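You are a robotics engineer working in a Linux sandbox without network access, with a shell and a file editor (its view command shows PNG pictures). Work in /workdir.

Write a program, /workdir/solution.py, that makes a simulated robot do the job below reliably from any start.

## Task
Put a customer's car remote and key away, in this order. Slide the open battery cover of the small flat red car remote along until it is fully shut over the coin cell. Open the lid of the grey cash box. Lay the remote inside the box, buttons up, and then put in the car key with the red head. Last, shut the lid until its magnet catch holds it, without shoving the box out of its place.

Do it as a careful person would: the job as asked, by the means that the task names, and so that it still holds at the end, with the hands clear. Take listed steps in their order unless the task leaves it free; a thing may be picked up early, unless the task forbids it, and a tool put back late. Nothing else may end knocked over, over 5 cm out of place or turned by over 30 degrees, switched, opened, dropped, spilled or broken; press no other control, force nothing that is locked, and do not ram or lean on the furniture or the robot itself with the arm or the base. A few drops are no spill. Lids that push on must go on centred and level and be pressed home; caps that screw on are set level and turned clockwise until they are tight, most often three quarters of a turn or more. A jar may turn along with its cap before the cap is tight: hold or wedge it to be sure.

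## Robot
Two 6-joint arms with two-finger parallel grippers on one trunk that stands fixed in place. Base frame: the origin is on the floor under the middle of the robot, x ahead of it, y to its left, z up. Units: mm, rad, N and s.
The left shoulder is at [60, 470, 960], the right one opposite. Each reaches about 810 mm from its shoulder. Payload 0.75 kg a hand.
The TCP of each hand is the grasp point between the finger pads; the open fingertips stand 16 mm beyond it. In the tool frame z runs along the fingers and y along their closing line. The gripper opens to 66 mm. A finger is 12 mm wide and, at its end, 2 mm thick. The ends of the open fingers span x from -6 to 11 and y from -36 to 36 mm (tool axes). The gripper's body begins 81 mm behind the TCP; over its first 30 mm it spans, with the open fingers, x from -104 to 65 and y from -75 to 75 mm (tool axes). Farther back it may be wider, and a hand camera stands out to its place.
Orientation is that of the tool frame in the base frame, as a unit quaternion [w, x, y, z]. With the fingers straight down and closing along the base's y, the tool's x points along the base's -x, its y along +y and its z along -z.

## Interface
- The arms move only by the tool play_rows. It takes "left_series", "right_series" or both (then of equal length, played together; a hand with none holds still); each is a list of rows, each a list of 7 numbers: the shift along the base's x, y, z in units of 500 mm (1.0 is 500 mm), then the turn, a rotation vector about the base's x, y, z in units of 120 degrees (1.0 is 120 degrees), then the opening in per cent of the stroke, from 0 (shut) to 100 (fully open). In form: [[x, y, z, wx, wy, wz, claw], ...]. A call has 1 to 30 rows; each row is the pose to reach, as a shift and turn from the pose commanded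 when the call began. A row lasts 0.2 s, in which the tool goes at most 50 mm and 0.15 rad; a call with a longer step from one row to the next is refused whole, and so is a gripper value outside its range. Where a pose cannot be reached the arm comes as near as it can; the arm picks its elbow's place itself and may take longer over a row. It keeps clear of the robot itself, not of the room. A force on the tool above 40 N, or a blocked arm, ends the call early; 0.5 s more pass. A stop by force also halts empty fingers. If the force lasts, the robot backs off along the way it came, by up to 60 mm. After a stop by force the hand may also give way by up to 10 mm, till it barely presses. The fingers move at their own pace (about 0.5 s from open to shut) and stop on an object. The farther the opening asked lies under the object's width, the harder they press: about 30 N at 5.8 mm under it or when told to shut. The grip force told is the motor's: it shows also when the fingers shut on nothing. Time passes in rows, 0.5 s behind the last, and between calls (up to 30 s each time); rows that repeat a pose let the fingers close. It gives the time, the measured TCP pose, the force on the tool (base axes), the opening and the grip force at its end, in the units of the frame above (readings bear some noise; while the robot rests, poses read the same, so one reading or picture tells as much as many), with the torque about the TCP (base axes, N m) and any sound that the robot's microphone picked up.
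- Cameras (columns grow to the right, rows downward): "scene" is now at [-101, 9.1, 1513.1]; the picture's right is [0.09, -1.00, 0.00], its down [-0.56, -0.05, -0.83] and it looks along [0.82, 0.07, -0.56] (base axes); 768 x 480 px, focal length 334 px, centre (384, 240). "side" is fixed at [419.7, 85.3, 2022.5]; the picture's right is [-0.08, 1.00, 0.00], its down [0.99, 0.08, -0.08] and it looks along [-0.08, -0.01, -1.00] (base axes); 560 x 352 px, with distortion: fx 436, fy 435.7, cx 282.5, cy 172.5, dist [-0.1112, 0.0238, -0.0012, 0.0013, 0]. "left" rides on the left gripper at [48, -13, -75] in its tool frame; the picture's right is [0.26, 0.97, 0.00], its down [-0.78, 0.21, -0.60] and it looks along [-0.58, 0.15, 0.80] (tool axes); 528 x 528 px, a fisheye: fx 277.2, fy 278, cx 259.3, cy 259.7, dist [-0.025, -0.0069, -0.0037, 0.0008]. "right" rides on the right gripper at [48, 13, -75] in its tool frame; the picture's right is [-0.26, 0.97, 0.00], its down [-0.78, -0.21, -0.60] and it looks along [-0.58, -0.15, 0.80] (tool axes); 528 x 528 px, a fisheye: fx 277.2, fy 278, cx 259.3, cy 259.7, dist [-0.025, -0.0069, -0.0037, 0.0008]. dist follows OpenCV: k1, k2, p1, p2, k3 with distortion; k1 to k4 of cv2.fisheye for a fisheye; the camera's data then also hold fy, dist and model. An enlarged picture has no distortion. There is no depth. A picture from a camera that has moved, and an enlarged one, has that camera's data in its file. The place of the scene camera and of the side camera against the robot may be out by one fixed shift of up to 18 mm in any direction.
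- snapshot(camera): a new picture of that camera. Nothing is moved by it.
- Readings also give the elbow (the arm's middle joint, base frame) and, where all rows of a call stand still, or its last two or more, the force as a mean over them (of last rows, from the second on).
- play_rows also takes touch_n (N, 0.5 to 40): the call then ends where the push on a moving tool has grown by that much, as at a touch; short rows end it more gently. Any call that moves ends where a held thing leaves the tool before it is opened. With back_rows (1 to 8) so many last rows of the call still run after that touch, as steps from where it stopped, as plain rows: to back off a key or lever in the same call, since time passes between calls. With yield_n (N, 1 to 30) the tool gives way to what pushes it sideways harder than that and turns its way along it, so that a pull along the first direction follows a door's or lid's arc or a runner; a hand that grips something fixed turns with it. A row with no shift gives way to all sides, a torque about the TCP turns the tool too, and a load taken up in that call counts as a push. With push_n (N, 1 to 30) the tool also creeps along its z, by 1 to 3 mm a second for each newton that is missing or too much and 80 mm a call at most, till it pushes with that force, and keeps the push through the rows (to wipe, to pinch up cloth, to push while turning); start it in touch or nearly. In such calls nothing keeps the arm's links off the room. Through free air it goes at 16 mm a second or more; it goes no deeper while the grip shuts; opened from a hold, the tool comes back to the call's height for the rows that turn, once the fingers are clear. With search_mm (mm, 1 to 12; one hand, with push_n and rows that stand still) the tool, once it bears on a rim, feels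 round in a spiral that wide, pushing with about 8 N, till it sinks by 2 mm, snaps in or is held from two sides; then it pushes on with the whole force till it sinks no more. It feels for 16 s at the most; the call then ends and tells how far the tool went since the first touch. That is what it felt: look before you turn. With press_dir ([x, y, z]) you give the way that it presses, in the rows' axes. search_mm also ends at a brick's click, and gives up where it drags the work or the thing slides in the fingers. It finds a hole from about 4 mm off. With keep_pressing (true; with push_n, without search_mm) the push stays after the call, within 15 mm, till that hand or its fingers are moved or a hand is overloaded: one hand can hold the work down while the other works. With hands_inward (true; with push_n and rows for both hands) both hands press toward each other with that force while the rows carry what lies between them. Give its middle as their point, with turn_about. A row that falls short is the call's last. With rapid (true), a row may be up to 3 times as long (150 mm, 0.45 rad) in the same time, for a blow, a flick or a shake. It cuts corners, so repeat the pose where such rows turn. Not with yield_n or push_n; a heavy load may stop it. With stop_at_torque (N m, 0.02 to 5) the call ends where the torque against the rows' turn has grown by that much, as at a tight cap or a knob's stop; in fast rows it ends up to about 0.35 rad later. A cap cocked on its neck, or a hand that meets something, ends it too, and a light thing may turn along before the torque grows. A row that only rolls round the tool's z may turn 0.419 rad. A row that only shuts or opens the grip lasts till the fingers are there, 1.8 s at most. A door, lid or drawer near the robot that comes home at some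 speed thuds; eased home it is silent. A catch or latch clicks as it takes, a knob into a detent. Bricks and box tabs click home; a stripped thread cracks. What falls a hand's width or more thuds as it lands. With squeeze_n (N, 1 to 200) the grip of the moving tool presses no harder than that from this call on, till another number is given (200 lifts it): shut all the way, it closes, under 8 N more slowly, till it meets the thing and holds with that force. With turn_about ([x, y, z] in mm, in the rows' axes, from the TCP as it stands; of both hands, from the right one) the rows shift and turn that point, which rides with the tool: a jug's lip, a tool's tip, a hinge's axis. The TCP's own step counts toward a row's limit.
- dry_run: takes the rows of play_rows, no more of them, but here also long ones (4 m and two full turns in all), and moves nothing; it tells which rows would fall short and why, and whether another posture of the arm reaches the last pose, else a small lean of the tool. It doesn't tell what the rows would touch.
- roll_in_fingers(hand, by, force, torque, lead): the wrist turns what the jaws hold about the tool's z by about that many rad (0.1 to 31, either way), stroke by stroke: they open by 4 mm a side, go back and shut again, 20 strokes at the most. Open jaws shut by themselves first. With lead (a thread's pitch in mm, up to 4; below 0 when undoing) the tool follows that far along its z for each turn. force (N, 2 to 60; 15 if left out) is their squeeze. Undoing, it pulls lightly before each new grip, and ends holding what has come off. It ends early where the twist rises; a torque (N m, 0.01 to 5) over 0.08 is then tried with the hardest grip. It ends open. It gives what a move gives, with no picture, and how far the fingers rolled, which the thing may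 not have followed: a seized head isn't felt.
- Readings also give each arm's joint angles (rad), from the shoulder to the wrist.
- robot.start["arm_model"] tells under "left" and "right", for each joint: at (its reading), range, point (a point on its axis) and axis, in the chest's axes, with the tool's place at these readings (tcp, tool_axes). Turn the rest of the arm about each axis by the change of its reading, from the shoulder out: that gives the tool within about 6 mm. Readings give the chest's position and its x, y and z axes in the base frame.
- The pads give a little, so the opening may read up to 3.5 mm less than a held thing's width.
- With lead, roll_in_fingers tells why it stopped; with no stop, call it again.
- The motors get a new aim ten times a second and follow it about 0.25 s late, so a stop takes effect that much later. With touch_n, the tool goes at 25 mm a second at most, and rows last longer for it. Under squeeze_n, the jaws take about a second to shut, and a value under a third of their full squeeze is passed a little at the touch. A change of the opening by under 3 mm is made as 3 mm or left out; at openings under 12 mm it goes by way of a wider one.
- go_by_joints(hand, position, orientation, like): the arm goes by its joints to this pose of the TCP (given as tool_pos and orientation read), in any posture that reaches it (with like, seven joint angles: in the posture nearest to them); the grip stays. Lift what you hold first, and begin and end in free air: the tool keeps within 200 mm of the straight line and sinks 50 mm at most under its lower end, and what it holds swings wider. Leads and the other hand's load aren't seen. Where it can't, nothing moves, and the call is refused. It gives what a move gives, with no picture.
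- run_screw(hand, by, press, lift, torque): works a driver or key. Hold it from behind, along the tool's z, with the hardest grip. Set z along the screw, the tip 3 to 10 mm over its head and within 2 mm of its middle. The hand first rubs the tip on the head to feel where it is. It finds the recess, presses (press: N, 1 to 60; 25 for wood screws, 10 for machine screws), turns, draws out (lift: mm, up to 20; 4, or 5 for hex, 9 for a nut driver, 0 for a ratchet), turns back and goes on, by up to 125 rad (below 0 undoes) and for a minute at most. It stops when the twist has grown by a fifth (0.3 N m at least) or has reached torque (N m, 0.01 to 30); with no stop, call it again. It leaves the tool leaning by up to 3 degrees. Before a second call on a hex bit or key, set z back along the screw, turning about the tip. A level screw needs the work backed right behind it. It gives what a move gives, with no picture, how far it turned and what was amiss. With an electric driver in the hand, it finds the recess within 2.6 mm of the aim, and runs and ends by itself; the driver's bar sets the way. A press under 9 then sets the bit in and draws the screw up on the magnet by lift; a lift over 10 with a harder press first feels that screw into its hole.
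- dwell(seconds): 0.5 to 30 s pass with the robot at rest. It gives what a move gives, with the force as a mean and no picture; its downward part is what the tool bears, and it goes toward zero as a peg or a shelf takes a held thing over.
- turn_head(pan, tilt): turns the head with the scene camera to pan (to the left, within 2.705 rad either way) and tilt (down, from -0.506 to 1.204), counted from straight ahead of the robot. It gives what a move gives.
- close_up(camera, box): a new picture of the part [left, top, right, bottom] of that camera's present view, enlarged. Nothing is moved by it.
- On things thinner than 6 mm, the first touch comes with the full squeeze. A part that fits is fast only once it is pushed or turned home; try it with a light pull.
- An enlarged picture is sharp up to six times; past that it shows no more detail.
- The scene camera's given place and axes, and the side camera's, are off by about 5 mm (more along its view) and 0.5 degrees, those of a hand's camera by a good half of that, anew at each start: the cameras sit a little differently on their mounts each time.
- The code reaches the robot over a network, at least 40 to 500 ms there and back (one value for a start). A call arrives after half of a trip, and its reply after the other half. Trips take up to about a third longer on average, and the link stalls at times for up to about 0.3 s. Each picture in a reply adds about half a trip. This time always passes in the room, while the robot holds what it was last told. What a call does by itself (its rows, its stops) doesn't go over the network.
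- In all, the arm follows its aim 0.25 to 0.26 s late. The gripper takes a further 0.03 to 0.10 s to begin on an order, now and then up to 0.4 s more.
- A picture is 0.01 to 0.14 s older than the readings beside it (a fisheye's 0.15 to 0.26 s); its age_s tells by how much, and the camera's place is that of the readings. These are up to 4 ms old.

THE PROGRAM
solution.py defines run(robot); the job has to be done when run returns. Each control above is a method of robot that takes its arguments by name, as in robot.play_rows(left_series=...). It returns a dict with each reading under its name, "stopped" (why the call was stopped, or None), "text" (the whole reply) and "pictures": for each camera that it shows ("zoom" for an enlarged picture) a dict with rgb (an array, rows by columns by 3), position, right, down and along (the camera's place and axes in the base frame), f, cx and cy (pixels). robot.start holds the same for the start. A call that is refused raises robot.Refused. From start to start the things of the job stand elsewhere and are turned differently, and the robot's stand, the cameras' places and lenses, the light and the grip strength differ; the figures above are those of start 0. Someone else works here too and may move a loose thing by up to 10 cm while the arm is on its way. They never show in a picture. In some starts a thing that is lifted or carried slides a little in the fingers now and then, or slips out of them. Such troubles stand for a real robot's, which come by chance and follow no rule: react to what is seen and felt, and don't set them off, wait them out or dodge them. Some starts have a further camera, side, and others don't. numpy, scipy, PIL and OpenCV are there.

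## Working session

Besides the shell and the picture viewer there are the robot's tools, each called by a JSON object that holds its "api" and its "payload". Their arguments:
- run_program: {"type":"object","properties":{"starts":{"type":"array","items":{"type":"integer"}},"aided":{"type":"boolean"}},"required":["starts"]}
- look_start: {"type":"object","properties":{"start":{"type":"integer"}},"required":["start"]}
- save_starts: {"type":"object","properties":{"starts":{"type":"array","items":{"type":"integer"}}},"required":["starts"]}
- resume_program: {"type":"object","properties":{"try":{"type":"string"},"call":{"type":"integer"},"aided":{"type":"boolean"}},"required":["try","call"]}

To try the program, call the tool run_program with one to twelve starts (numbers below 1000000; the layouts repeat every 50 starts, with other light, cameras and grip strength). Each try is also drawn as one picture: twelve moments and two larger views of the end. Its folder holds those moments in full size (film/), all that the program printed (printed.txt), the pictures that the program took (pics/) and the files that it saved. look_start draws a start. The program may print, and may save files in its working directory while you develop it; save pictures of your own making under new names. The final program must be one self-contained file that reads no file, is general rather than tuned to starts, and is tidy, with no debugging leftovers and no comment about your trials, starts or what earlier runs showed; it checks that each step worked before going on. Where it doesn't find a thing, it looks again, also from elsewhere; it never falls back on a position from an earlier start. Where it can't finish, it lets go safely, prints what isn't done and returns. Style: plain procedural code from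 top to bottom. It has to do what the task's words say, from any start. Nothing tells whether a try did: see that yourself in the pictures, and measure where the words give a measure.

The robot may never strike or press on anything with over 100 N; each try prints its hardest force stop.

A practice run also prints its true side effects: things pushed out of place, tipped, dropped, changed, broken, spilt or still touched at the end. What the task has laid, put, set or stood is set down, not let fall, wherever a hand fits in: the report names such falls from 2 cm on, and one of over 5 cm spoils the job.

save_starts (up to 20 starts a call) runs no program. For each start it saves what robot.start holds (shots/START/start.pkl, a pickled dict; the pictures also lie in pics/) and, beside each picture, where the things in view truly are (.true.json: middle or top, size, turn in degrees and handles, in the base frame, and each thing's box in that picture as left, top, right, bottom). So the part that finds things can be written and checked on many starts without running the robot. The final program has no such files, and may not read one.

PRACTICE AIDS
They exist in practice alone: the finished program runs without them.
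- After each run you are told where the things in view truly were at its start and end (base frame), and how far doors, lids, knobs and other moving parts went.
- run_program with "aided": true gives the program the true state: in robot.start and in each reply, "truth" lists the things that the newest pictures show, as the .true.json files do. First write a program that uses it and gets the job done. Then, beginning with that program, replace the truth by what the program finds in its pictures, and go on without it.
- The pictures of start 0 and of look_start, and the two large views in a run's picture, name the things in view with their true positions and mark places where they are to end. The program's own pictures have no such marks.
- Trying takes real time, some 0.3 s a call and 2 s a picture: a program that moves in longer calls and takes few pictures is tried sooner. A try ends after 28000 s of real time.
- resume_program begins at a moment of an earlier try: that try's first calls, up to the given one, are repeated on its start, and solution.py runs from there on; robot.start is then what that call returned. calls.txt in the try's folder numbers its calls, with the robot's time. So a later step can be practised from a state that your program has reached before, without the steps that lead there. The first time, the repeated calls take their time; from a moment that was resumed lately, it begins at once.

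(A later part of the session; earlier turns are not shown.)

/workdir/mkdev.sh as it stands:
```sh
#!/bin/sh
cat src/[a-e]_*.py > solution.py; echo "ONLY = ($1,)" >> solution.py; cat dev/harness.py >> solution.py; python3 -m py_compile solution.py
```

{"api": "run_program", "payload": {"starts": [205,210,213,218,222,227,231,236,240,243,247,252]}}

```text
start 205: the program ran to its end; ended at 485 s after 209 calls; force stops 1, the hardest at 40 N; side effects: none; picture: runs/071_start205/film.png
truly, at the start (base frame, mm): red car remote battery cover middle [362.0, -194.0, 894.0], slid to 24.0 (shut 0.0, open 24.0); cash box lid middle [423.0, 32.0, 956.0], turned to -0.0 degrees (shut 0.0, open 105.0); red car remote middle [363.0, -194.0, 886.0], turned -102.0 degrees; cash box top [422.0, 30.0, 884.0], turned 139.0 degrees; car key middle [510.0, 230.0, 883.0], turned 87.0 degrees; blister pack middle [451.0, 509.0, 884.0], turned -91.0 degrees; blister pack middle [450.0, 419.0, 884.0], turned -87.0 degrees; access card middle [497.0, -472.0, 883.0], turned -91.0 degrees; blister pack middle [451.0, 329.0, 884.0], turned -88.0 degrees; access card middle [497.0, -368.0, 883.0], turned -91.0 degrees; card tray middle [530.0, -420.0, 886.0], turned -90.0 degrees; access card middle [563.0, -472.0, 883.0], turned -89.0 degrees; red car remote unlock button middle [338.0, -198.0, 896.0], slid to -0.0 (shut 0.0, open 2.0); coin cell middle [385.0, -198.0, 890.0], turned -102.0 degrees; access card middle [563.0, -368.0, 883.0], turned -90.0 degrees; red car remote lock button middle [341.0, -180.0, 896.0], slid to -0.0 (shut 0.0, open 2.0)
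truly, at the end (base frame, mm): red car remote battery cover middle [375.0, 36.0, 898.0], slid to 0.0 (shut 0.0, open 24.0); cash box lid middle [426.0, 29.0, 956.0], turned to -0.0 degrees (shut 0.0, open 105.0); red car remote middle [390.0, 53.0, 890.0], turned 139.0 degrees; cash box top [425.0, 27.0, 884.0], turned 140.0 degrees; car key middle [460.0, 12.0, 887.0], turned 118.0 degrees; blister pack middle [451.0, 509.0, 884.0], turned -91.0 degrees; blister pack middle [450.0, 419.0, 884.0], turned -87.0 degrees; access card middle [497.0, -472.0, 883.0], turned -91.0 degrees; blister pack middle [451.0, 329.0, 884.0], turned -88.0 degrees; access card middle [497.0, -368.0, 883.0], turned -91.0 degrees; card tray middle [530.0, -420.0, 886.0], turned -90.0 degrees; access card middle [563.0, -472.0, 883.0], turned -89.0 degrees; access card middle [563.0, -368.0, 883.0], turned -90.0 degrees; battery pack middle [520.0, -720.0, 906.0], turned -82.0 degrees; key record middle [450.0, 780.0, 880.0], its own corners [[336.0, 648.0, 880.0], [545.0, 633.0, 880.0], [564.0, 912.0, 880.0], [355.0, 927.0, 880.0]], 100% lying open
truly, parts that move: red car remote battery cover slides from 0 (shut) to 24 (open) mm: 24 at the start, -0 to 24 on the way, 0 at the end; cash box lid turns from 0 (shut) to 105 (open) degrees: -0 at the start, -0 to 105 on the way, -0 at the end; red car remote unlock button slides from 0 (shut) to 2 (open) mm: -0 at the start, -0 to -0 on the way, -0 at the end; red car remote lock button slides from 0 (shut) to 2 (open) mm: -0 at the start, -0 to -0 on the way, -0 at the end; electronics bench cards drawer slides from 0 (shut) to 330 (open) mm: 0 at the start, 0 to 0 on the way, 0 at the end; label printer print button slides from 0 (shut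) to 2 (open) mm: -0 at the start, -0 to -0 on the way, -0 at the end; heat sealer arm turns from 0 (shut) to 28 (open) degrees: -0 at the start, -0 to -0 on the way, -0 at the end; label printer lid turns from 0 (shut) to 100 (open) degrees: -0 at the start, -0 to -0 on the way, -0 at the end

start 210: the program ran to its end; ended at 427 s after 199 calls; force stops 0; side effects: none; picture: runs/071_start210/film.png
truly, at the start (base frame, mm): red car remote battery cover middle [382.0, -250.0, 894.0], slid to 24.0 (shut 0.0, open 24.0); cash box lid middle [435.0, -71.0, 956.0], turned to -0.0 degrees (shut 0.0, open 105.0); red car remote middle [380.0, -250.0, 886.0], turned 90.0 degrees; car key middle [347.0, 289.0, 883.0], turned -47.0 degrees; blister pack middle [451.0, 509.0, 884.0], turned -91.0 degrees; blister pack middle [450.0, 419.0, 884.0], turned -87.0 degrees; coin cell middle [358.0, -250.0, 890.0], turned 90.0 degrees; blister pack middle [451.0, 329.0, 884.0], turned -88.0 degrees; red car remote unlock button middle [404.0, -240.0, 896.0], slid to -0.0 (shut 0.0, open 2.0); red car remote lock button middle [404.0, -259.0, 896.0], slid to -0.0 (shut 0.0, open 2.0); cash box middle [433.0, -70.0, 906.0], turned 73.0 degrees; access card middle [497.0, -368.0, 883.0], turned -91.0 degrees; key record middle [450.0, 780.0, 880.0], its own corners [[336.0, 648.0, 880.0], [545.0, 633.0, 880.0], [564.0, 912.0, 880.0], [355.0, 927.0, 880.0]], 100% lying open
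truly, at the end (base frame, mm): red car remote battery cover middle [436.0, -7.0, 898.0], slid to 0.0 (shut 0.0, open 24.0); cash box lid middle [432.0, -70.0, 956.0], turned to -0.0 degrees (shut 0.0, open 105.0); red car remote middle [435.0, -29.0, 890.0], turned -3.0 degrees; cash box top [430.0, -69.0, 884.0], turned 73.0 degrees; car key middle [450.0, -129.0, 887.0], turned -87.0 degrees; blister pack middle [451.0, 509.0, 884.0], turned -91.0 degrees; blister pack middle [450.0, 419.0, 884.0], turned -87.0 degrees; access card middle [497.0, -472.0, 883.0], turned -91.0 degrees; blister pack middle [451.0, 329.0, 884.0], turned -88.0 degrees; access card middle [497.0, -368.0, 883.0], turned -91.0 degrees; card tray middle [530.0, -420.0, 886.0], turned -90.0 degrees; access card middle [563.0, -472.0, 883.0], turned -89.0 degrees; access card middle [563.0, -368.0, 883.0], turned -90.0 degrees; battery pack middle [520.0, -720.0, 906.0], turned -82.0 degrees
truly, parts that move: red car remote battery cover slides from 0 (shut) to 24 (open) mm: 24 at the start, 0 to 24 on the way, 0 at the end; cash box lid turns from 0 (shut) to 105 (open) degrees: -0 at the start, -0 to 105 on the way, -0 at the end; red car remote unlock button slides from 0 (shut) to 2 (open) mm: -0 at the start, -0 to -0 on the way, -0 at the end; red car remote lock button slides from 0 (shut) to 2 (open) mm: -0 at the start, -0 to -0 on the way, -0 at the end; electronics bench cards drawer slides from 0 (shut) to 330 (open) mm: 0 at the start, 0 to 0 on the way, 0 at the end; label printer print button slides from 0 (shut) to 2 (open) mm: -0 at the start, -0 to -0 on the way, -0 at the end; label printer lid turns from 0 (shut) to 100 (open) degrees: -0 at the start, -0 to -0 on the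 way, -0 at the end; heat sealer arm turns from 0 (shut) to 28 (open) degrees: -0 at the start, -0 to -0 on the way, -0 at the end

start 213: the program ran to its end; ended at 460 s after 203 calls; force stops 0; side effects: none; picture: runs/071_start213/film.png
truly, at the start (base frame, mm): red car remote battery cover middle [352.0, -131.0, 894.0], slid to 24.0 (shut 0.0, open 24.0); cash box lid middle [437.0, 76.0, 956.0], turned to -0.0 degrees (shut 0.0, open 105.0); red car remote middle [351.0, -132.0, 886.0], turned 133.0 degrees; cash box top [436.0, 74.0, 884.0], turned 156.0 degrees; car key middle [368.0, 342.0, 883.0], turned -127.0 degrees; blister pack middle [451.0, 429.0, 884.0], turned -88.0 degrees; blister pack middle [450.0, 519.0, 884.0], turned -87.0 degrees; blister pack middle [451.0, 609.0, 884.0], turned -91.0 degrees; access card middle [497.0, -372.0, 883.0], turned -91.0 degrees; battery pack middle [520.0, -620.0, 906.0], turned -82.0 degrees; card tray middle [530.0, -320.0, 886.0], turned -90.0 degrees; access card middle [563.0, -372.0, 883.0], turned -89.0 degrees; access card middle [497.0, -268.0, 883.0], turned -91.0 degrees; battery pack middle [510.0, -730.0, 906.0], turned -95.0 degrees; coin cell middle [335.0, -147.0, 890.0], turned 133.0 degrees; access card middle [563.0, -268.0, 883.0], turned -90.0 degrees
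truly, at the end (base frame, mm): cash box lid middle [441.0, 72.0, 956.0], turned to -0.0 degrees (shut 0.0, open 105.0); red car remote middle [402.0, 86.0, 890.0], turned -100.0 degrees; cash box top [440.0, 70.0, 884.0], turned 158.0 degrees; car key middle [490.0, 56.0, 887.0], turned 80.0 degrees; blister pack middle [451.0, 429.0, 884.0], turned -88.0 degrees; blister pack middle [450.0, 519.0, 884.0], turned -87.0 degrees; blister pack middle [451.0, 609.0, 884.0], turned -91.0 degrees; access card middle [497.0, -372.0, 883.0], turned -91.0 degrees; battery pack middle [520.0, -620.0, 906.0], turned -82.0 degrees; card tray middle [530.0, -320.0, 886.0], turned -90.0 degrees; access card middle [497.0, -268.0, 883.0], turned -91.0 degrees; access card middle [563.0, -372.0, 883.0], turned -89.0 degrees; battery pack middle [510.0, -730.0, 906.0], turned -95.0 degrees; access card middle [563.0, -268.0, 883.0], turned -90.0 degrees
truly, parts that move: red car remote battery cover slides from 0 (shut) to 24 (open) mm: 24 at the start, -0 to 24 on the way, 0 at the end; cash box lid turns from 0 (shut) to 105 (open) degrees: -0 at the start, -0 to 105 on the way, -0 at the end; red car remote unlock button slides from 0 (shut) to 2 (open) mm: -0 at the start, -0 to -0 on the way, -0 at the end; red car remote lock button slides from 0 (shut) to 2 (open) mm: -0 at the start, -0 to -0 on the way, -0 at the end; label printer print button slides from 0 (shut) to 2 (open) mm: -0 at the start, -0 to -0 on the way, -0 at the end; electronics bench cards drawer slides from 0 (shut) to 330 (open) mm: 0 at the start, 0 to 0 on the way, 0 at the end; label printer lid turns from 0 (shut) to 100 (open) degrees: -0 at the start, -0 to -0 on the way, -0 at the end; heat sealer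 arm turns from 0 (shut) to 28 (open) degrees: -0 at the start, -0 to -0 on the way, -0 at the end

start 218: the program ran to its end; ended at 418 s after 174 calls; force stops 0; side effects: none; picture: runs/071_start218/film.png
truly, at the start (base frame, mm): red car remote battery cover middle [434.0, -100.0, 894.0], slid to 24.0 (shut 0.0, open 24.0); cash box lid middle [489.0, 125.0, 956.0], turned to -0.0 degrees (shut 0.0, open 105.0); red car remote middle [434.0, -101.0, 886.0], turned 163.0 degrees; car key middle [365.0, 454.0, 883.0], turned -68.0 degrees; battery pack middle [520.0, -570.0, 906.0], turned -82.0 degrees; access card middle [497.0, -322.0, 883.0], turned -91.0 degrees; cash box middle [487.0, 125.0, 906.0], turned 101.0 degrees; battery pack middle [510.0, -680.0, 906.0], turned -95.0 degrees; access card middle [563.0, -322.0, 883.0], turned -89.0 degrees; card tray middle [530.0, -270.0, 886.0], turned -90.0 degrees; access card middle [497.0, -218.0, 883.0], turned -91.0 degrees
truly, at the end (base frame, mm): red car remote battery cover middle [483.0, 105.0, 898.0], slid to 0.0 (shut 0.0, open 24.0); cash box lid middle [484.0, 130.0, 956.0], turned to -0.0 degrees (shut 0.0, open 105.0); red car remote middle [490.0, 83.0, 890.0], turned 19.0 degrees; cash box top [482.0, 130.0, 884.0], turned 98.0 degrees; car key middle [464.0, 187.0, 887.0], turned 175.0 degrees; blister pack middle [451.0, 479.0, 884.0], turned -88.0 degrees; blister pack middle [450.0, 569.0, 884.0], turned -87.0 degrees; blister pack middle [451.0, 659.0, 884.0], turned -91.0 degrees; battery pack middle [520.0, -570.0, 906.0], turned -82.0 degrees; access card middle [497.0, -322.0, 883.0], turned -91.0 degrees; battery pack middle [510.0, -680.0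, 906.0], turned -95.0 degrees; access card middle [563.0, -322.0, 883.0], turned -89.0 degrees; card tray middle [530.0, -270.0, 886.0], turned -90.0 degrees; access card middle [497.0, -218.0, 883.0], turned -91.0 degrees
truly, parts that move: red car remote battery cover slides from 0 (shut) to 24 (open) mm: 24 at the start, -0 to 24 on the way, 0 at the end; cash box lid turns from 0 (shut) to 105 (open) degrees: -0 at the start, -0 to 105 on the way, -0 at the end; red car remote unlock button slides from 0 (shut) to 2 (open) mm: -0 at the start, -0 to -0 on the way, -0 at the end; red car remote lock button slides from 0 (shut) to 2 (open) mm: -0 at the start, -0 to -0 on the way, -0 at the end; label printer print button slides from 0 (shut) to 2 (open) mm: -0 at the start, -0 to -0 on the way, -0 at the end; electronics bench cards drawer slides from 0 (shut) to 330 (open) mm: 0 at the start, 0 to 0 on the way, 0 at the end; label printer lid turns from 0 (shut) to 100 (open) degrees: -0 at the start, -0 to -0 on the way, -0 at the end; heat sealer arm turns from 0 (shut) to 28 (open) degrees: -0 at the start, -0 to -0 on the way, -0 at the end

start 222: the program ran to its end; ended at 465 s after 217 calls; force stops 1, the hardest at 40 N; side effects: none; picture: runs/071_start222/film.png
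truly, at the start (base frame, mm): red car remote battery cover middle [406.0, -132.0, 894.0], slid to 24.0 (shut 0.0, open 24.0); cash box lid middle [418.0, 160.0, 956.0], turned to -0.0 degrees (shut 0.0, open 105.0); red car remote middle [407.0, -131.0, 886.0], turned -21.0 degrees; car key middle [358.0, 338.0, 883.0], turned -1.0 degrees; access card middle [497.0, -372.0, 883.0], turned -91.0 degrees; cash box middle [420.0, 159.0, 906.0], turned -131.0 degrees; battery pack middle [520.0, -620.0, 906.0], turned -82.0 degrees; card tray middle [530.0, -320.0, 886.0], turned -90.0 degrees; access card middle [563.0, -372.0, 883.0], turned -89.0 degrees; access card middle [497.0, -268.0, 883.0], turned -91.0 degrees; battery pack middle [510.0, -730.0, 906.0], turned -95.0 degrees; red car remote unlock button middle [407.0, -157.0, 896.0], slid to -0.0 (shut 0.0, open 2.0); red car remote lock button middle [389.0, -150.0, 896.0], slid to -0.0 (shut 0.0, open 2.0); access card middle [563.0, -268.0, 883.0], turned -90.0 degrees
truly, at the end (base frame, mm): red car remote battery cover middle [422.0, 145.0, 898.0], slid to 0.0 (shut 0.0, open 24.0); cash box lid middle [418.0, 160.0, 956.0], turned to -0.0 degrees (shut 0.0, open 105.0); red car remote middle [405.0, 129.0, 890.0], turned -48.0 degrees; car key middle [451.0, 201.0, 887.0], turned -50.0 degrees; blister pack middle [451.0, 429.0, 884.0], turned -88.0 degrees; blister pack middle [450.0, 519.0, 884.0], turned -87.0 degrees; blister pack middle [451.0, 609.0, 884.0], turned -91.0 degrees; access card middle [497.0, -372.0, 883.0], turned -91.0 degrees; battery pack middle [520.0, -620.0, 906.0], turned -82.0 degrees; card tray middle [530.0, -320.0, 886.0], turned -90.0 degrees; access card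 middle [497.0, -268.0, 883.0], turned -91.0 degrees; access card middle [563.0, -372.0, 883.0], turned -89.0 degrees; cash box middle [419.0, 159.0, 906.0], turned -131.0 degrees; battery pack middle [510.0, -730.0, 906.0], turned -95.0 degrees; access card middle [563.0, -268.0, 883.0], turned -90.0 degrees; coin cell middle [424.0, 144.0, 894.0], turned -17.0 degrees
truly, parts that move: red car remote battery cover slides from 0 (shut) to 24 (open) mm: 24 at the start, 0 to 24 on the way, 0 at the end; cash box lid turns from 0 (shut) to 105 (open) degrees: -0 at the start, -0 to 105 on the way, -0 at the end; red car remote unlock button slides from 0 (shut) to 2 (open) mm: -0 at the start, -0 to -0 on the way, -0 at the end; red car remote lock button slides from 0 (shut) to 2 (open) mm: -0 at the start, -0 to -0 on the way, -0 at the end; label printer print button slides from 0 (shut) to 2 (open) mm: -0 at the start, -0 to -0 on the way, -0 at the end; electronics bench cards drawer slides from 0 (shut) to 330 (open) mm: 0 at the start, 0 to 0 on the way, 0 at the end; heat sealer arm turns from 0 (shut) to 28 (open) degrees: -0 at the start, -0 to -0 on the way, -0 at the end; label printer lid turns from 0 (shut) to 100 (open) degrees: -0 at the start, -0 to -0 on the way, -0 at the end

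start 227: the program ran to its end; ended at 570 s after 237 calls; force stops 0; side effects: none; picture: runs/071_start227/film.png
truly, at the start (base frame, mm): red car remote battery cover middle [413.0, -145.0, 894.0], slid to 24.0 (shut 0.0, open 24.0); cash box lid middle [485.0, 63.0, 956.0], turned to -0.0 degrees (shut 0.0, open 105.0); red car remote middle [412.0, -144.0, 886.0], turned 53.0 degrees; car key middle [600.0, 266.0, 883.0], turned 65.0 degrees; blister pack middle [501.0, 429.0, 884.0], turned -88.0 degrees; blister pack middle [500.0, 519.0, 884.0], turned -87.0 degrees; blister pack middle [501.0, 609.0, 884.0], turned -91.0 degrees; access card middle [547.0, -372.0, 883.0], turned -91.0 degrees; battery pack middle [570.0, -620.0, 906.0], turned -82.0 degrees; card tray middle [580.0, -320.0, 886.0], turned -90.0 degrees; access card middle [547.0, -268.0, 883.0], turned -91.0 degrees; red car remote lock button middle [426.0, -166.0, 896.0], slid to -0.0 (shut 0.0, open 2.0); access card middle [613.0, -372.0, 883.0], turned -89.0 degrees; coin cell middle [394.0, -131.0, 890.0], turned 53.0 degrees; battery pack middle [560.0, -730.0, 906.0], turned -95.0 degrees
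truly, at the end (base frame, mm): red car remote battery cover middle [482.0, 48.0, 898.0], slid to 0.0 (shut 0.0, open 24.0); cash box lid middle [492.0, 56.0, 956.0], turned to -0.0 degrees (shut 0.0, open 105.0); red car remote middle [480.0, 26.0, 890.0], turned -4.0 degrees; car key middle [494.0, 108.0, 887.0], turned 77.0 degrees; blister pack middle [501.0, 429.0, 884.0], turned -88.0 degrees; blister pack middle [500.0, 519.0, 884.0], turned -87.0 degrees; blister pack middle [501.0, 609.0, 884.0], turned -91.0 degrees; access card middle [547.0, -372.0, 883.0], turned -91.0 degrees; battery pack middle [570.0, -620.0, 906.0], turned -82.0 degrees; card tray middle [580.0, -320.0, 886.0], turned -90.0 degrees; access card middle [547.0, -268.0, 883.0], turned -91.0 degrees; access card middle [613.0, -372.0, 883.0], turned -89.0 degrees
truly, parts that move: red car remote battery cover slides from 0 (shut) to 24 (open) mm: 24 at the start, -0 to 24 on the way, 0 at the end; cash box lid turns from 0 (shut) to 105 (open) degrees: -0 at the start, -0 to 105 on the way, -0 at the end; red car remote lock button slides from 0 (shut) to 2 (open) mm: -0 at the start, -0 to -0 on the way, -0 at the end; red car remote unlock button slides from 0 (shut) to 2 (open) mm: -0 at the start, -0 to -0 on the way, -0 at the end; label printer print button slides from 0 (shut) to 2 (open) mm: -0 at the start, -0 to -0 on the way, -0 at the end; electronics bench cards drawer slides from 0 (shut) to 330 (open) mm: 0 at the start, 0 to 0 on the way, 0 at the end; heat sealer arm turns from 0 (shut) to 28 (open) degrees: -0 at the start, -0 to -0 on the way, -0 at the end; label printer lid turns from 0 (shut) to 100 (open) degrees: -0 at the start, -0 to -0 on the way, -0 at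 the end

start 231: the program ran to its end; ended at 385 s after 193 calls; force stops 0; side effects: none; picture: runs/071_start231/film.png
truly, at the start (base frame, mm): red car remote battery cover middle [421.0, -81.0, 894.0], slid to 24.0 (shut 0.0, open 24.0); cash box lid middle [478.0, 97.0, 956.0], turned to -0.0 degrees (shut 0.0, open 105.0); red car remote middle [422.0, -82.0, 886.0], turned -112.0 degrees; car key middle [344.0, 342.0, 883.0], turned 114.0 degrees; access card middle [497.0, -372.0, 883.0], turned -91.0 degrees; battery pack middle [520.0, -620.0, 906.0], turned -82.0 degrees; card tray middle [530.0, -320.0, 886.0], turned -90.0 degrees; access card middle [563.0, -372.0, 883.0], turned -89.0 degrees; access card middle [497.0, -268.0, 883.0], turned -91.0 degrees; cash box middle [476.0, 97.0, 906.0], turned 88.0 degrees; red car remote lock button middle [403.0, -64.0, 896.0], slid to -0.0 (shut 0.0, open 2.0); battery pack middle [510.0, -730.0, 906.0], turned -95.0 degrees; red car remote unlock button middle [396.0, -82.0, 896.0], slid to -0.0 (shut 0.0, open 2.0); access card middle [563.0, -268.0, 883.0], turned -90.0 degrees
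truly, at the end (base frame, mm): red car remote battery cover middle [479.0, 37.0, 898.0], slid to 0.0 (shut 0.0, open 24.0); cash box lid middle [485.0, 99.0, 956.0], turned to -0.0 degrees (shut 0.0, open 105.0); red car remote middle [484.0, 59.0, 890.0], turned 167.0 degrees; car key middle [477.0, 164.0, 887.0], turned 168.0 degrees; blister pack middle [451.0, 429.0, 884.0], turned -88.0 degrees; blister pack middle [450.0, 519.0, 884.0], turned -87.0 degrees; blister pack middle [451.0, 609.0, 884.0], turned -91.0 degrees; access card middle [497.0, -372.0, 883.0], turned -91.0 degrees; battery pack middle [520.0, -620.0, 906.0], turned -82.0 degrees; card tray middle [530.0, -320.0, 886.0], turned -90.0 degrees; access card middle [563.0, -372.0, 883.0], turned -89.0 degrees; access card middle [497.0, -268.0, 883.0], turned -91.0 degrees; battery pack middle [510.0, -730.0, 906.0], turned -95.0 degrees; access card middle [563.0, -268.0, 883.0], turned -90.0 degrees
truly, parts that move: red car remote battery cover slides from 0 (shut) to 24 (open) mm: 24 at the start, -0 to 24 on the way, 0 at the end; cash box lid turns from 0 (shut) to 105 (open) degrees: -0 at the start, -0 to 105 on the way, -0 at the end; red car remote lock button slides from 0 (shut) to 2 (open) mm: -0 at the start, -0 to -0 on the way, -0 at the end; red car remote unlock button slides from 0 (shut) to 2 (open) mm: -0 at the start, -0 to -0 on the way, -0 at the end; label printer print button slides from 0 (shut) to 2 (open) mm: -0 at the start, -0 to -0 on the way, -0 at the end; electronics bench cards drawer slides from 0 (shut) to 330 (open) mm: 0 at the start, 0 to 0 on the way, 0 at the end; label printer lid turns from 0 (shut) to 100 (open) degrees: -0 at the start, -0 to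 -0 on the way, -0 at the end; heat sealer arm turns from 0 (shut) to 28 (open) degrees: -0 at the start, -0 to -0 on the way, -0 at the end

start 236: the program ran to its end; ended at 355 s after 167 calls; force stops 0; side effects: none; picture: runs/071_start236/film.png
truly, at the start (base frame, mm): red car remote battery cover middle [338.0, -207.0, 894.0], slid to 24.0 (shut 0.0, open 24.0); cash box lid middle [402.0, 48.0, 956.0], turned to -0.0 degrees (shut 0.0, open 105.0); red car remote middle [337.0, -207.0, 886.0], turned 109.0 degrees; car key middle [405.0, 252.0, 883.0], turned -171.0 degrees; blister pack middle [450.0, 469.0, 884.0], turned -87.0 degrees; blister pack middle [451.0, 559.0, 884.0], turned -91.0 degrees; blister pack middle [451.0, 379.0, 884.0], turned -88.0 degrees; access card middle [497.0, -422.0, 883.0], turned -91.0 degrees; access card middle [497.0, -318.0, 883.0], turned -91.0 degrees; coin cell middle [316.0, -214.0, 890.0], turned 109.0 degrees; card tray middle [530.0, -370.0, 886.0], turned -90.0 degrees; red car remote lock button middle [363.0, -208.0, 896.0], slid to -0.0 (shut 0.0, open 2.0); access card middle [563.0, -422.0, 883.0], turned -89.0 degrees; red car remote unlock button middle [357.0, -190.0, 896.0], slid to -0.0 (shut 0.0, open 2.0); battery pack middle [520.0, -670.0, 906.0], turned -82.0 degrees; access card middle [563.0, -318.0, 883.0], turned -90.0 degrees
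truly, at the end (base frame, mm): red car remote battery cover middle [343.0, 19.0, 898.0], slid to 0.0 (shut 0.0, open 24.0); cash box lid middle [396.0, 52.0, 956.0], turned to -0.0 degrees (shut 0.0, open 105.0); red car remote middle [362.0, 30.0, 890.0], turned 120.0 degrees; cash box top [397.0, 50.0, 884.0], turned -160.0 degrees; car key middle [460.0, 68.0, 887.0], turned -60.0 degrees; blister pack middle [450.0, 469.0, 884.0], turned -87.0 degrees; blister pack middle [451.0, 559.0, 884.0], turned -91.0 degrees; blister pack middle [451.0, 379.0, 884.0], turned -88.0 degrees; access card middle [497.0, -422.0, 883.0], turned -91.0 degrees; access card middle [497.0, -318.0, 883.0], turned -91.0 degrees; card tray middle [530.0, -370.0, 886.0], turned -90.0 degrees; access card middle [563.0, -422.0, 883.0], turned -89.0 degrees; battery pack middle [520.0, -670.0, 906.0], turned -82.0 degrees; access card middle [563.0, -318.0, 883.0], turned -90.0 degrees
truly, parts that move: red car remote battery cover slides from 0 (shut) to 24 (open) mm: 24 at the start, -0 to 24 on the way, 0 at the end; cash box lid turns from 0 (shut) to 105 (open) degrees: -0 at the start, -0 to 105 on the way, -0 at the end; red car remote lock button slides from 0 (shut) to 2 (open) mm: -0 at the start, -0 to -0 on the way, -0 at the end; red car remote unlock button slides from 0 (shut) to 2 (open) mm: -0 at the start, -0 to -0 on the way, -0 at the end; label printer print button slides from 0 (shut) to 2 (open) mm: -0 at the start, -0 to -0 on the way, -0 at the end; electronics bench cards drawer slides from 0 (shut) to 330 (open) mm: 0 at the start, 0 to 0 on the way, 0 at the end; heat sealer arm turns from 0 (shut) to 28 (open) degrees: -0 at the start, -0 to -0 on the way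, -0 at the end; label printer lid turns from 0 (shut) to 100 (open) degrees: -0 at the start, -0 to -0 on the way, -0 at the end

start 240: the program ran to its end; ended at 325 s after 160 calls; force stops 0; side effects: none; picture: runs/071_start240/film.png
truly, at the start (base frame, mm): red car remote battery cover middle [367.0, -109.0, 894.0], slid to 24.0 (shut 0.0, open 24.0); cash box lid middle [518.0, 80.0, 956.0], turned to -0.0 degrees (shut 0.0, open 105.0); red car remote middle [366.0, -109.0, 886.0], turned 74.0 degrees; car key middle [529.0, 293.0, 883.0], turned -81.0 degrees; blister pack middle [451.0, 429.0, 884.0], turned -88.0 degrees; blister pack middle [450.0, 519.0, 884.0], turned -87.0 degrees; blister pack middle [451.0, 609.0, 884.0], turned -91.0 degrees; access card middle [497.0, -372.0, 883.0], turned -91.0 degrees; battery pack middle [520.0, -620.0, 906.0], turned -82.0 degrees; card tray middle [530.0, -320.0, 886.0], turned -90.0 degrees; access card middle [563.0, -372.0, 883.0], turned -89.0 degrees; access card middle [497.0, -268.0, 883.0], turned -91.0 degrees; battery pack middle [510.0, -730.0, 906.0], turned -95.0 degrees; access card middle [563.0, -268.0, 883.0], turned -90.0 degrees; red car remote lock button middle [387.0, -125.0, 896.0], slid to -0.0 (shut 0.0, open 2.0)
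truly, at the end (base frame, mm): red car remote battery cover middle [494.0, 109.0, 898.0], slid to 0.0 (shut 0.0, open 24.0); cash box lid middle [521.0, 73.0, 956.0], turned to -0.0 degrees (shut 0.0, open 105.0); red car remote middle [517.0, 110.0, 890.0], turned 92.0 degrees; cash box top [524.0, 73.0, 884.0], turned -88.0 degrees; car key middle [532.0, 14.0, 887.0], turned -67.0 degrees; blister pack middle [451.0, 429.0, 884.0], turned -88.0 degrees; blister pack middle [450.0, 519.0, 884.0], turned -87.0 degrees; blister pack middle [451.0, 609.0, 884.0], turned -91.0 degrees; access card middle [497.0, -372.0, 883.0], turned -91.0 degrees; battery pack middle [520.0, -620.0, 906.0], turned -82.0 degrees; card tray middle [530.0, -320.0, 886.0], turned -90.0 degrees; access card middle [563.0, -372.0, 883.0], turned -89.0 degrees; access card middle [497.0, -268.0, 883.0], turned -91.0 degrees; battery pack middle [510.0, -730.0, 906.0], turned -95.0 degrees; access card middle [563.0, -268.0, 883.0], turned -90.0 degrees
truly, parts that move: red car remote battery cover slides from 0 (shut) to 24 (open) mm: 24 at the start, -0 to 24 on the way, 0 at the end; cash box lid turns from 0 (shut) to 105 (open) degrees: -0 at the start, -0 to 105 on the way, -0 at the end; red car remote lock button slides from 0 (shut) to 2 (open) mm: -0 at the start, -0 to -0 on the way, -0 at the end; red car remote unlock button slides from 0 (shut) to 2 (open) mm: -0 at the start, -0 to -0 on the way, -0 at the end; label printer print button slides from 0 (shut) to 2 (open) mm: -0 at the start, -0 to -0 on the way, -0 at the end; label printer lid turns from 0 (shut) to 100 (open) degrees: -0 at the start, -0 to -0 on the way, -0 at the end; electronics bench cards drawer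 slides from 0 (shut) to 330 (open) mm: 0 at the start, 0 to 0 on the way, 0 at the end; heat sealer arm turns from 0 (shut) to 28 (open) degrees: -0 at the start, -0 to -0 on the way, -0 at the end

start 243: the program ran to its end; ended at 483 s after 224 calls; force stops 3, the hardest at 40 N; side effects: none; picture: runs/071_start243/film.png
truly, at the start (base frame, mm): red car remote battery cover middle [454.0, -207.0, 894.0], slid to 24.0 (shut 0.0, open 24.0); cash box lid middle [429.0, -8.0, 956.0], turned to -0.0 degrees (shut 0.0, open 105.0); red car remote middle [453.0, -207.0, 886.0], turned 92.0 degrees; car key middle [524.0, 225.0, 883.0], turned -133.0 degrees; blister pack middle [450.0, 469.0, 884.0], turned -87.0 degrees; blister pack middle [451.0, 559.0, 884.0], turned -91.0 degrees; blister pack middle [451.0, 379.0, 884.0], turned -88.0 degrees; access card middle [497.0, -422.0, 883.0], turned -91.0 degrees; access card middle [497.0, -318.0, 883.0], turned -91.0 degrees; card tray middle [530.0, -370.0, 886.0], turned -90.0 degrees; access card middle [563.0, -422.0, 883.0], turned -89.0 degrees; battery pack middle [520.0, -670.0, 906.0], turned -82.0 degrees; coin cell middle [431.0, -208.0, 890.0], turned 92.0 degrees; access card middle [563.0, -318.0, 883.0], turned -90.0 degrees
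truly, at the end (base frame, mm): red car remote battery cover middle [396.0, 13.0, 898.0], slid to 0.0 (shut 0.0, open 24.0); cash box lid middle [437.0, -4.0, 956.0], turned to -0.0 degrees (shut 0.0, open 105.0); red car remote middle [413.0, 28.0, 890.0], turned 132.0 degrees; car key middle [452.0, -46.0, 887.0], turned -48.0 degrees; blister pack middle [450.0, 469.0, 884.0], turned -87.0 degrees; blister pack middle [451.0, 379.0, 884.0], turned -88.0 degrees; blister pack middle [451.0, 559.0, 884.0], turned -91.0 degrees; access card middle [497.0, -422.0, 883.0], turned -91.0 degrees; access card middle [497.0, -318.0, 883.0], turned -91.0 degrees; card tray middle [530.0, -370.0, 886.0], turned -90.0 degrees; access card middle [563.0, -422.0, 883.0], turned -89.0 degrees; battery pack middle [520.0, -670.0, 906.0], turned -82.0 degrees; access card middle [563.0, -318.0, 883.0], turned -90.0 degrees
truly, parts that move: red car remote battery cover slides from 0 (shut) to 24 (open) mm: 24 at the start, 0 to 24 on the way, 0 at the end; cash box lid turns from 0 (shut) to 105 (open) degrees: -0 at the start, -0 to 105 on the way, -0 at the end; red car remote lock button slides from 0 (shut) to 2 (open) mm: -0 at the start, -0 to -0 on the way, -0 at the end; red car remote unlock button slides from 0 (shut) to 2 (open) mm: -0 at the start, -0 to -0 on the way, -0 at the end; electronics bench cards drawer slides from 0 (shut) to 330 (open) mm: 0 at the start, 0 to 0 on the way, 0 at the end; label printer print button slides from 0 (shut) to 2 (open) mm: -0 at the start, -0 to -0 on the way, -0 at the end; heat sealer arm turns from 0 (shut) to 28 (open) degrees: -0 at the start, -0 to -0 on the way, -0 at the end; label printer lid turns from 0 (shut) to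 100 (open) degrees: -0 at the start, -0 to -0 on the way, -0 at the end

start 247: the program ran to its end; ended at 397 s after 185 calls; force stops 0; side effects: none; picture: runs/071_start247/film.png
truly, at the start (base frame, mm): red car remote battery cover middle [350.0, -24.0, 894.0], slid to 24.0 (shut 0.0, open 24.0); cash box lid middle [513.0, 21.0, 956.0], turned to -0.0 degrees (shut 0.0, open 105.0); red car remote middle [351.0, -24.0, 886.0], turned -94.0 degrees; car key middle [571.0, 343.0, 883.0], turned -110.0 degrees; blister pack middle [451.0, 429.0, 884.0], turned -88.0 degrees; blister pack middle [450.0, 519.0, 884.0], turned -87.0 degrees; blister pack middle [451.0, 609.0, 884.0], turned -91.0 degrees; access card middle [497.0, -372.0, 883.0], turned -91.0 degrees; battery pack middle [520.0, -620.0, 906.0], turned -82.0 degrees; card tray middle [530.0, -320.0, 886.0], turned -90.0 degrees; access card middle [563.0, -372.0, 883.0], turned -89.0 degrees; access card middle [497.0, -268.0, 883.0], turned -91.0 degrees; battery pack middle [510.0, -730.0, 906.0], turned -95.0 degrees; access card middle [563.0, -268.0, 883.0], turned -90.0 degrees
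truly, at the end (base frame, mm): red car remote battery cover middle [499.0, 58.0, 898.0], slid to 0.0 (shut 0.0, open 24.0); cash box lid middle [515.0, 21.0, 956.0], turned to -0.0 degrees (shut 0.0, open 105.0); red car remote middle [521.0, 57.0, 890.0], turned 88.0 degrees; car key middle [529.0, -9.0, 887.0], turned -80.0 degrees; blister pack middle [451.0, 429.0, 884.0], turned -88.0 degrees; blister pack middle [450.0, 519.0, 884.0], turned -87.0 degrees; blister pack middle [451.0, 609.0, 884.0], turned -91.0 degrees; access card middle [497.0, -372.0, 883.0], turned -91.0 degrees; battery pack middle [520.0, -620.0, 906.0], turned -82.0 degrees; card tray middle [530.0, -320.0, 886.0], turned -90.0 degrees; access card middle [563.0, -372.0, 883.0], turned -89.0 degrees; access card middle [497.0, -268.0, 883.0], turned -91.0 degrees; battery pack middle [510.0, -730.0, 906.0], turned -95.0 degrees; access card middle [563.0, -268.0, 883.0], turned -90.0 degrees
truly, parts that move: red car remote battery cover slides from 0 (shut) to 24 (open) mm: 24 at the start, -0 to 24 on the way, 0 at the end; cash box lid turns from 0 (shut) to 105 (open) degrees: -0 at the start, -0 to 105 on the way, -0 at the end; red car remote lock button slides from 0 (shut) to 2 (open) mm: -0 at the start, -0 to 0.8 on the way, -0 at the end; red car remote unlock button slides from 0 (shut) to 2 (open) mm: -0 at the start, -0 to -0 on the way, -0 at the end; label printer print button slides from 0 (shut) to 2 (open) mm: -0 at the start, -0 to -0 on the way, -0 at the end; electronics bench cards drawer slides from 0 (shut) to 330 (open) mm: 0 at the start, 0 to 0 on the way, 0 at the end; heat sealer arm turns from 0 (shut) to 28 (open) degrees: -0 at the start, -0 to -0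 on the way, -0 at the end; label printer lid turns from 0 (shut) to 100 (open) degrees: -0 at the start, -0 to -0 on the way, -0 at the end

start 252: the program ran to its end; ended at 371 s after 185 calls; force stops 0; side effects: none; picture: runs/071_start252/film.png
truly, at the start (base frame, mm): red car remote battery cover middle [361.0, -207.0, 894.0], slid to 24.0 (shut 0.0, open 24.0); cash box lid middle [420.0, -5.0, 956.0], turned to -0.0 degrees (shut 0.0, open 105.0); red car remote middle [362.0, -206.0, 886.0], turned -51.0 degrees; cash box top [421.0, -7.0, 884.0], turned -144.0 degrees; car key middle [369.0, 221.0, 883.0], turned 24.0 degrees; blister pack middle [450.0, 469.0, 884.0], turned -87.0 degrees; blister pack middle [451.0, 559.0, 884.0], turned -91.0 degrees; blister pack middle [451.0, 379.0, 884.0], turned -88.0 degrees; access card middle [497.0, -422.0, 883.0], turned -91.0 degrees; red car remote unlock button middle [349.0, -228.0, 896.0], slid to -0.0 (shut 0.0, open 2.0); red car remote lock button middle [337.0, -214.0, 896.0], slid to -0.0 (shut 0.0, open 2.0); access card middle [497.0, -318.0, 883.0], turned -91.0 degrees; card tray middle [530.0, -370.0, 886.0], turned -90.0 degrees; access card middle [563.0, -422.0, 883.0], turned -89.0 degrees; battery pack middle [520.0, -670.0, 906.0], turned -82.0 degrees; coin cell middle [379.0, -192.0, 890.0], turned -51.0 degrees
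truly, at the end (base frame, mm): cash box lid middle [424.0, -5.0, 956.0], turned to -0.0 degrees (shut 0.0, open 105.0); red car remote middle [393.0, -29.0, 890.0], turned -4.0 degrees; cash box top [425.0, -7.0, 884.0], turned -144.0 degrees; car key middle [457.0, 23.0, 887.0], turned 115.0 degrees; blister pack middle [450.0, 469.0, 884.0], turned -87.0 degrees; blister pack middle [451.0, 559.0, 884.0], turned -91.0 degrees; blister pack middle [451.0, 379.0, 884.0], turned -88.0 degrees; access card middle [497.0, -422.0, 883.0], turned -91.0 degrees; access card middle [497.0, -318.0, 883.0], turned -91.0 degrees; card tray middle [530.0, -370.0, 886.0], turned -90.0 degrees; access card middle [563.0, -422.0, 883.0], turned -89.0 degrees; battery pack middle [520.0, -670.0, 906.0], turned -82.0 degrees; access card middle [563.0, -318.0, 883.0], turned -90.0 degrees
truly, parts that move: red car remote battery cover slides from 0 (shut) to 24 (open) mm: 24 at the start, -0 to 24 on the way, 0 at the end; cash box lid turns from 0 (shut) to 105 (open) degrees: -0 at the start, -0 to 105 on the way, -0 at the end; red car remote unlock button slides from 0 (shut) to 2 (open) mm: -0 at the start, -0 to -0 on the way, -0 at the end; red car remote lock button slides from 0 (shut) to 2 (open) mm: -0 at the start, -0 to -0 on the way, -0 at the end; electronics bench cards drawer slides from 0 (shut) to 330 (open) mm: 0 at the start, 0 to 0 on the way, 0 at the end; label printer print button slides from 0 (shut) to 2 (open) mm: -0 at the start, -0 to -0 on the way, -0 at the end; label printer lid turns from 0 (shut) to 100 (open) degrees: -0 at the start, -0 to -0 on the way, -0 at the end; heat sealer arm turns from 0 (shut) to 28 (open) degrees: -0 at the start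, -0 to -0 on the way, -0 at the end
```

```bash
cd /workdir; wc -c runs/071*/printed.txt | tail -13 | awk '{printf $1" "}'; echo; head -c 600 runs/071_start243/calls.txt; echo; grep -n -i "stop\|left the tool" runs/071*/calls.txt | cut -c1-190 | head -30
```

```text
0 0 0 0 0 0 0 0 0 0 0 0 0 
1 1.3 s turn_head
2 1.6 s snapshot
3 2.2 s close_up
4 6.7 s play_rows
5 7.0 s snapshot
6 12.8 s play_rows
7 17.2 s play_rows
8 17.5 s snapshot
9 23.2 s play_rows
10 23.5 s snapshot
11 24.0 s close_up
12 24.4 s snapshot
13 24.9 s close_up
14 26.0 s close_up
15 26.9 s close_up
16 32.2 s play_rows
17 32.5 s snapshot
18 35.3 s play_rows
19 35.5 s snapshot
20 36.8 s close_up
21 39.3 s play_rows
22 39.5 s snapshot
23 41.2 s play_rows
24 42.8 s play_rows
25 45.4 s play_rows
26 47.1 s play_rows
27 48.5 s play_rows
28 48.7 s snapshot
29 49.9 s close_up
30 52.2 s play_rows
31 52.4 s snapshot
32 54.2 s p
```

View /workdir/runs/071_start243/film.png

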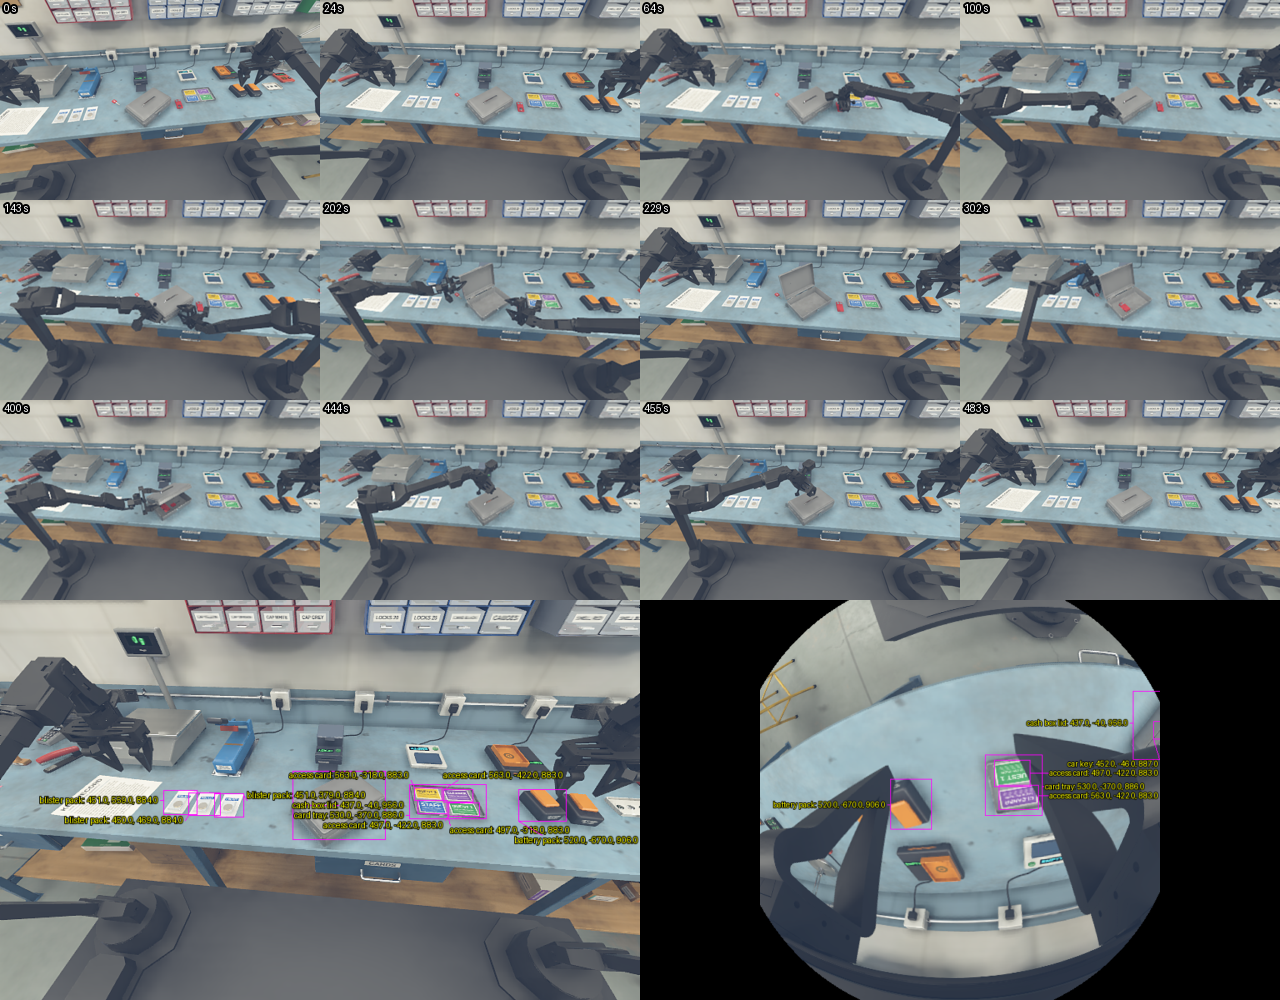

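```bash
cd /workdir; sh mkdev.sh 0,1,2,3,4,5; ls runs/071_start247/film runs/071_start247/pics | head -30 | tr '\n' ' '
```

```text
runs/071_start247/film: 00_0s.png 01_21s.png 02_61s.png 03_82s.png 04_105s.png 05_133s.png 06_180s.png 07_233s.png 08_274s.png 09_323s.png 10_373s.png 11_397s.png  runs/071_start247/pics: 000_left.json 000_left.png 000_right.json 000_right.png 000_scene.json 000_scene.png 000_side.json 000_side.png 002_scene.json 002_scene.png 003_zoom.json 003_zoom.png 005_left.json 005_left.png 009_right.json 
```

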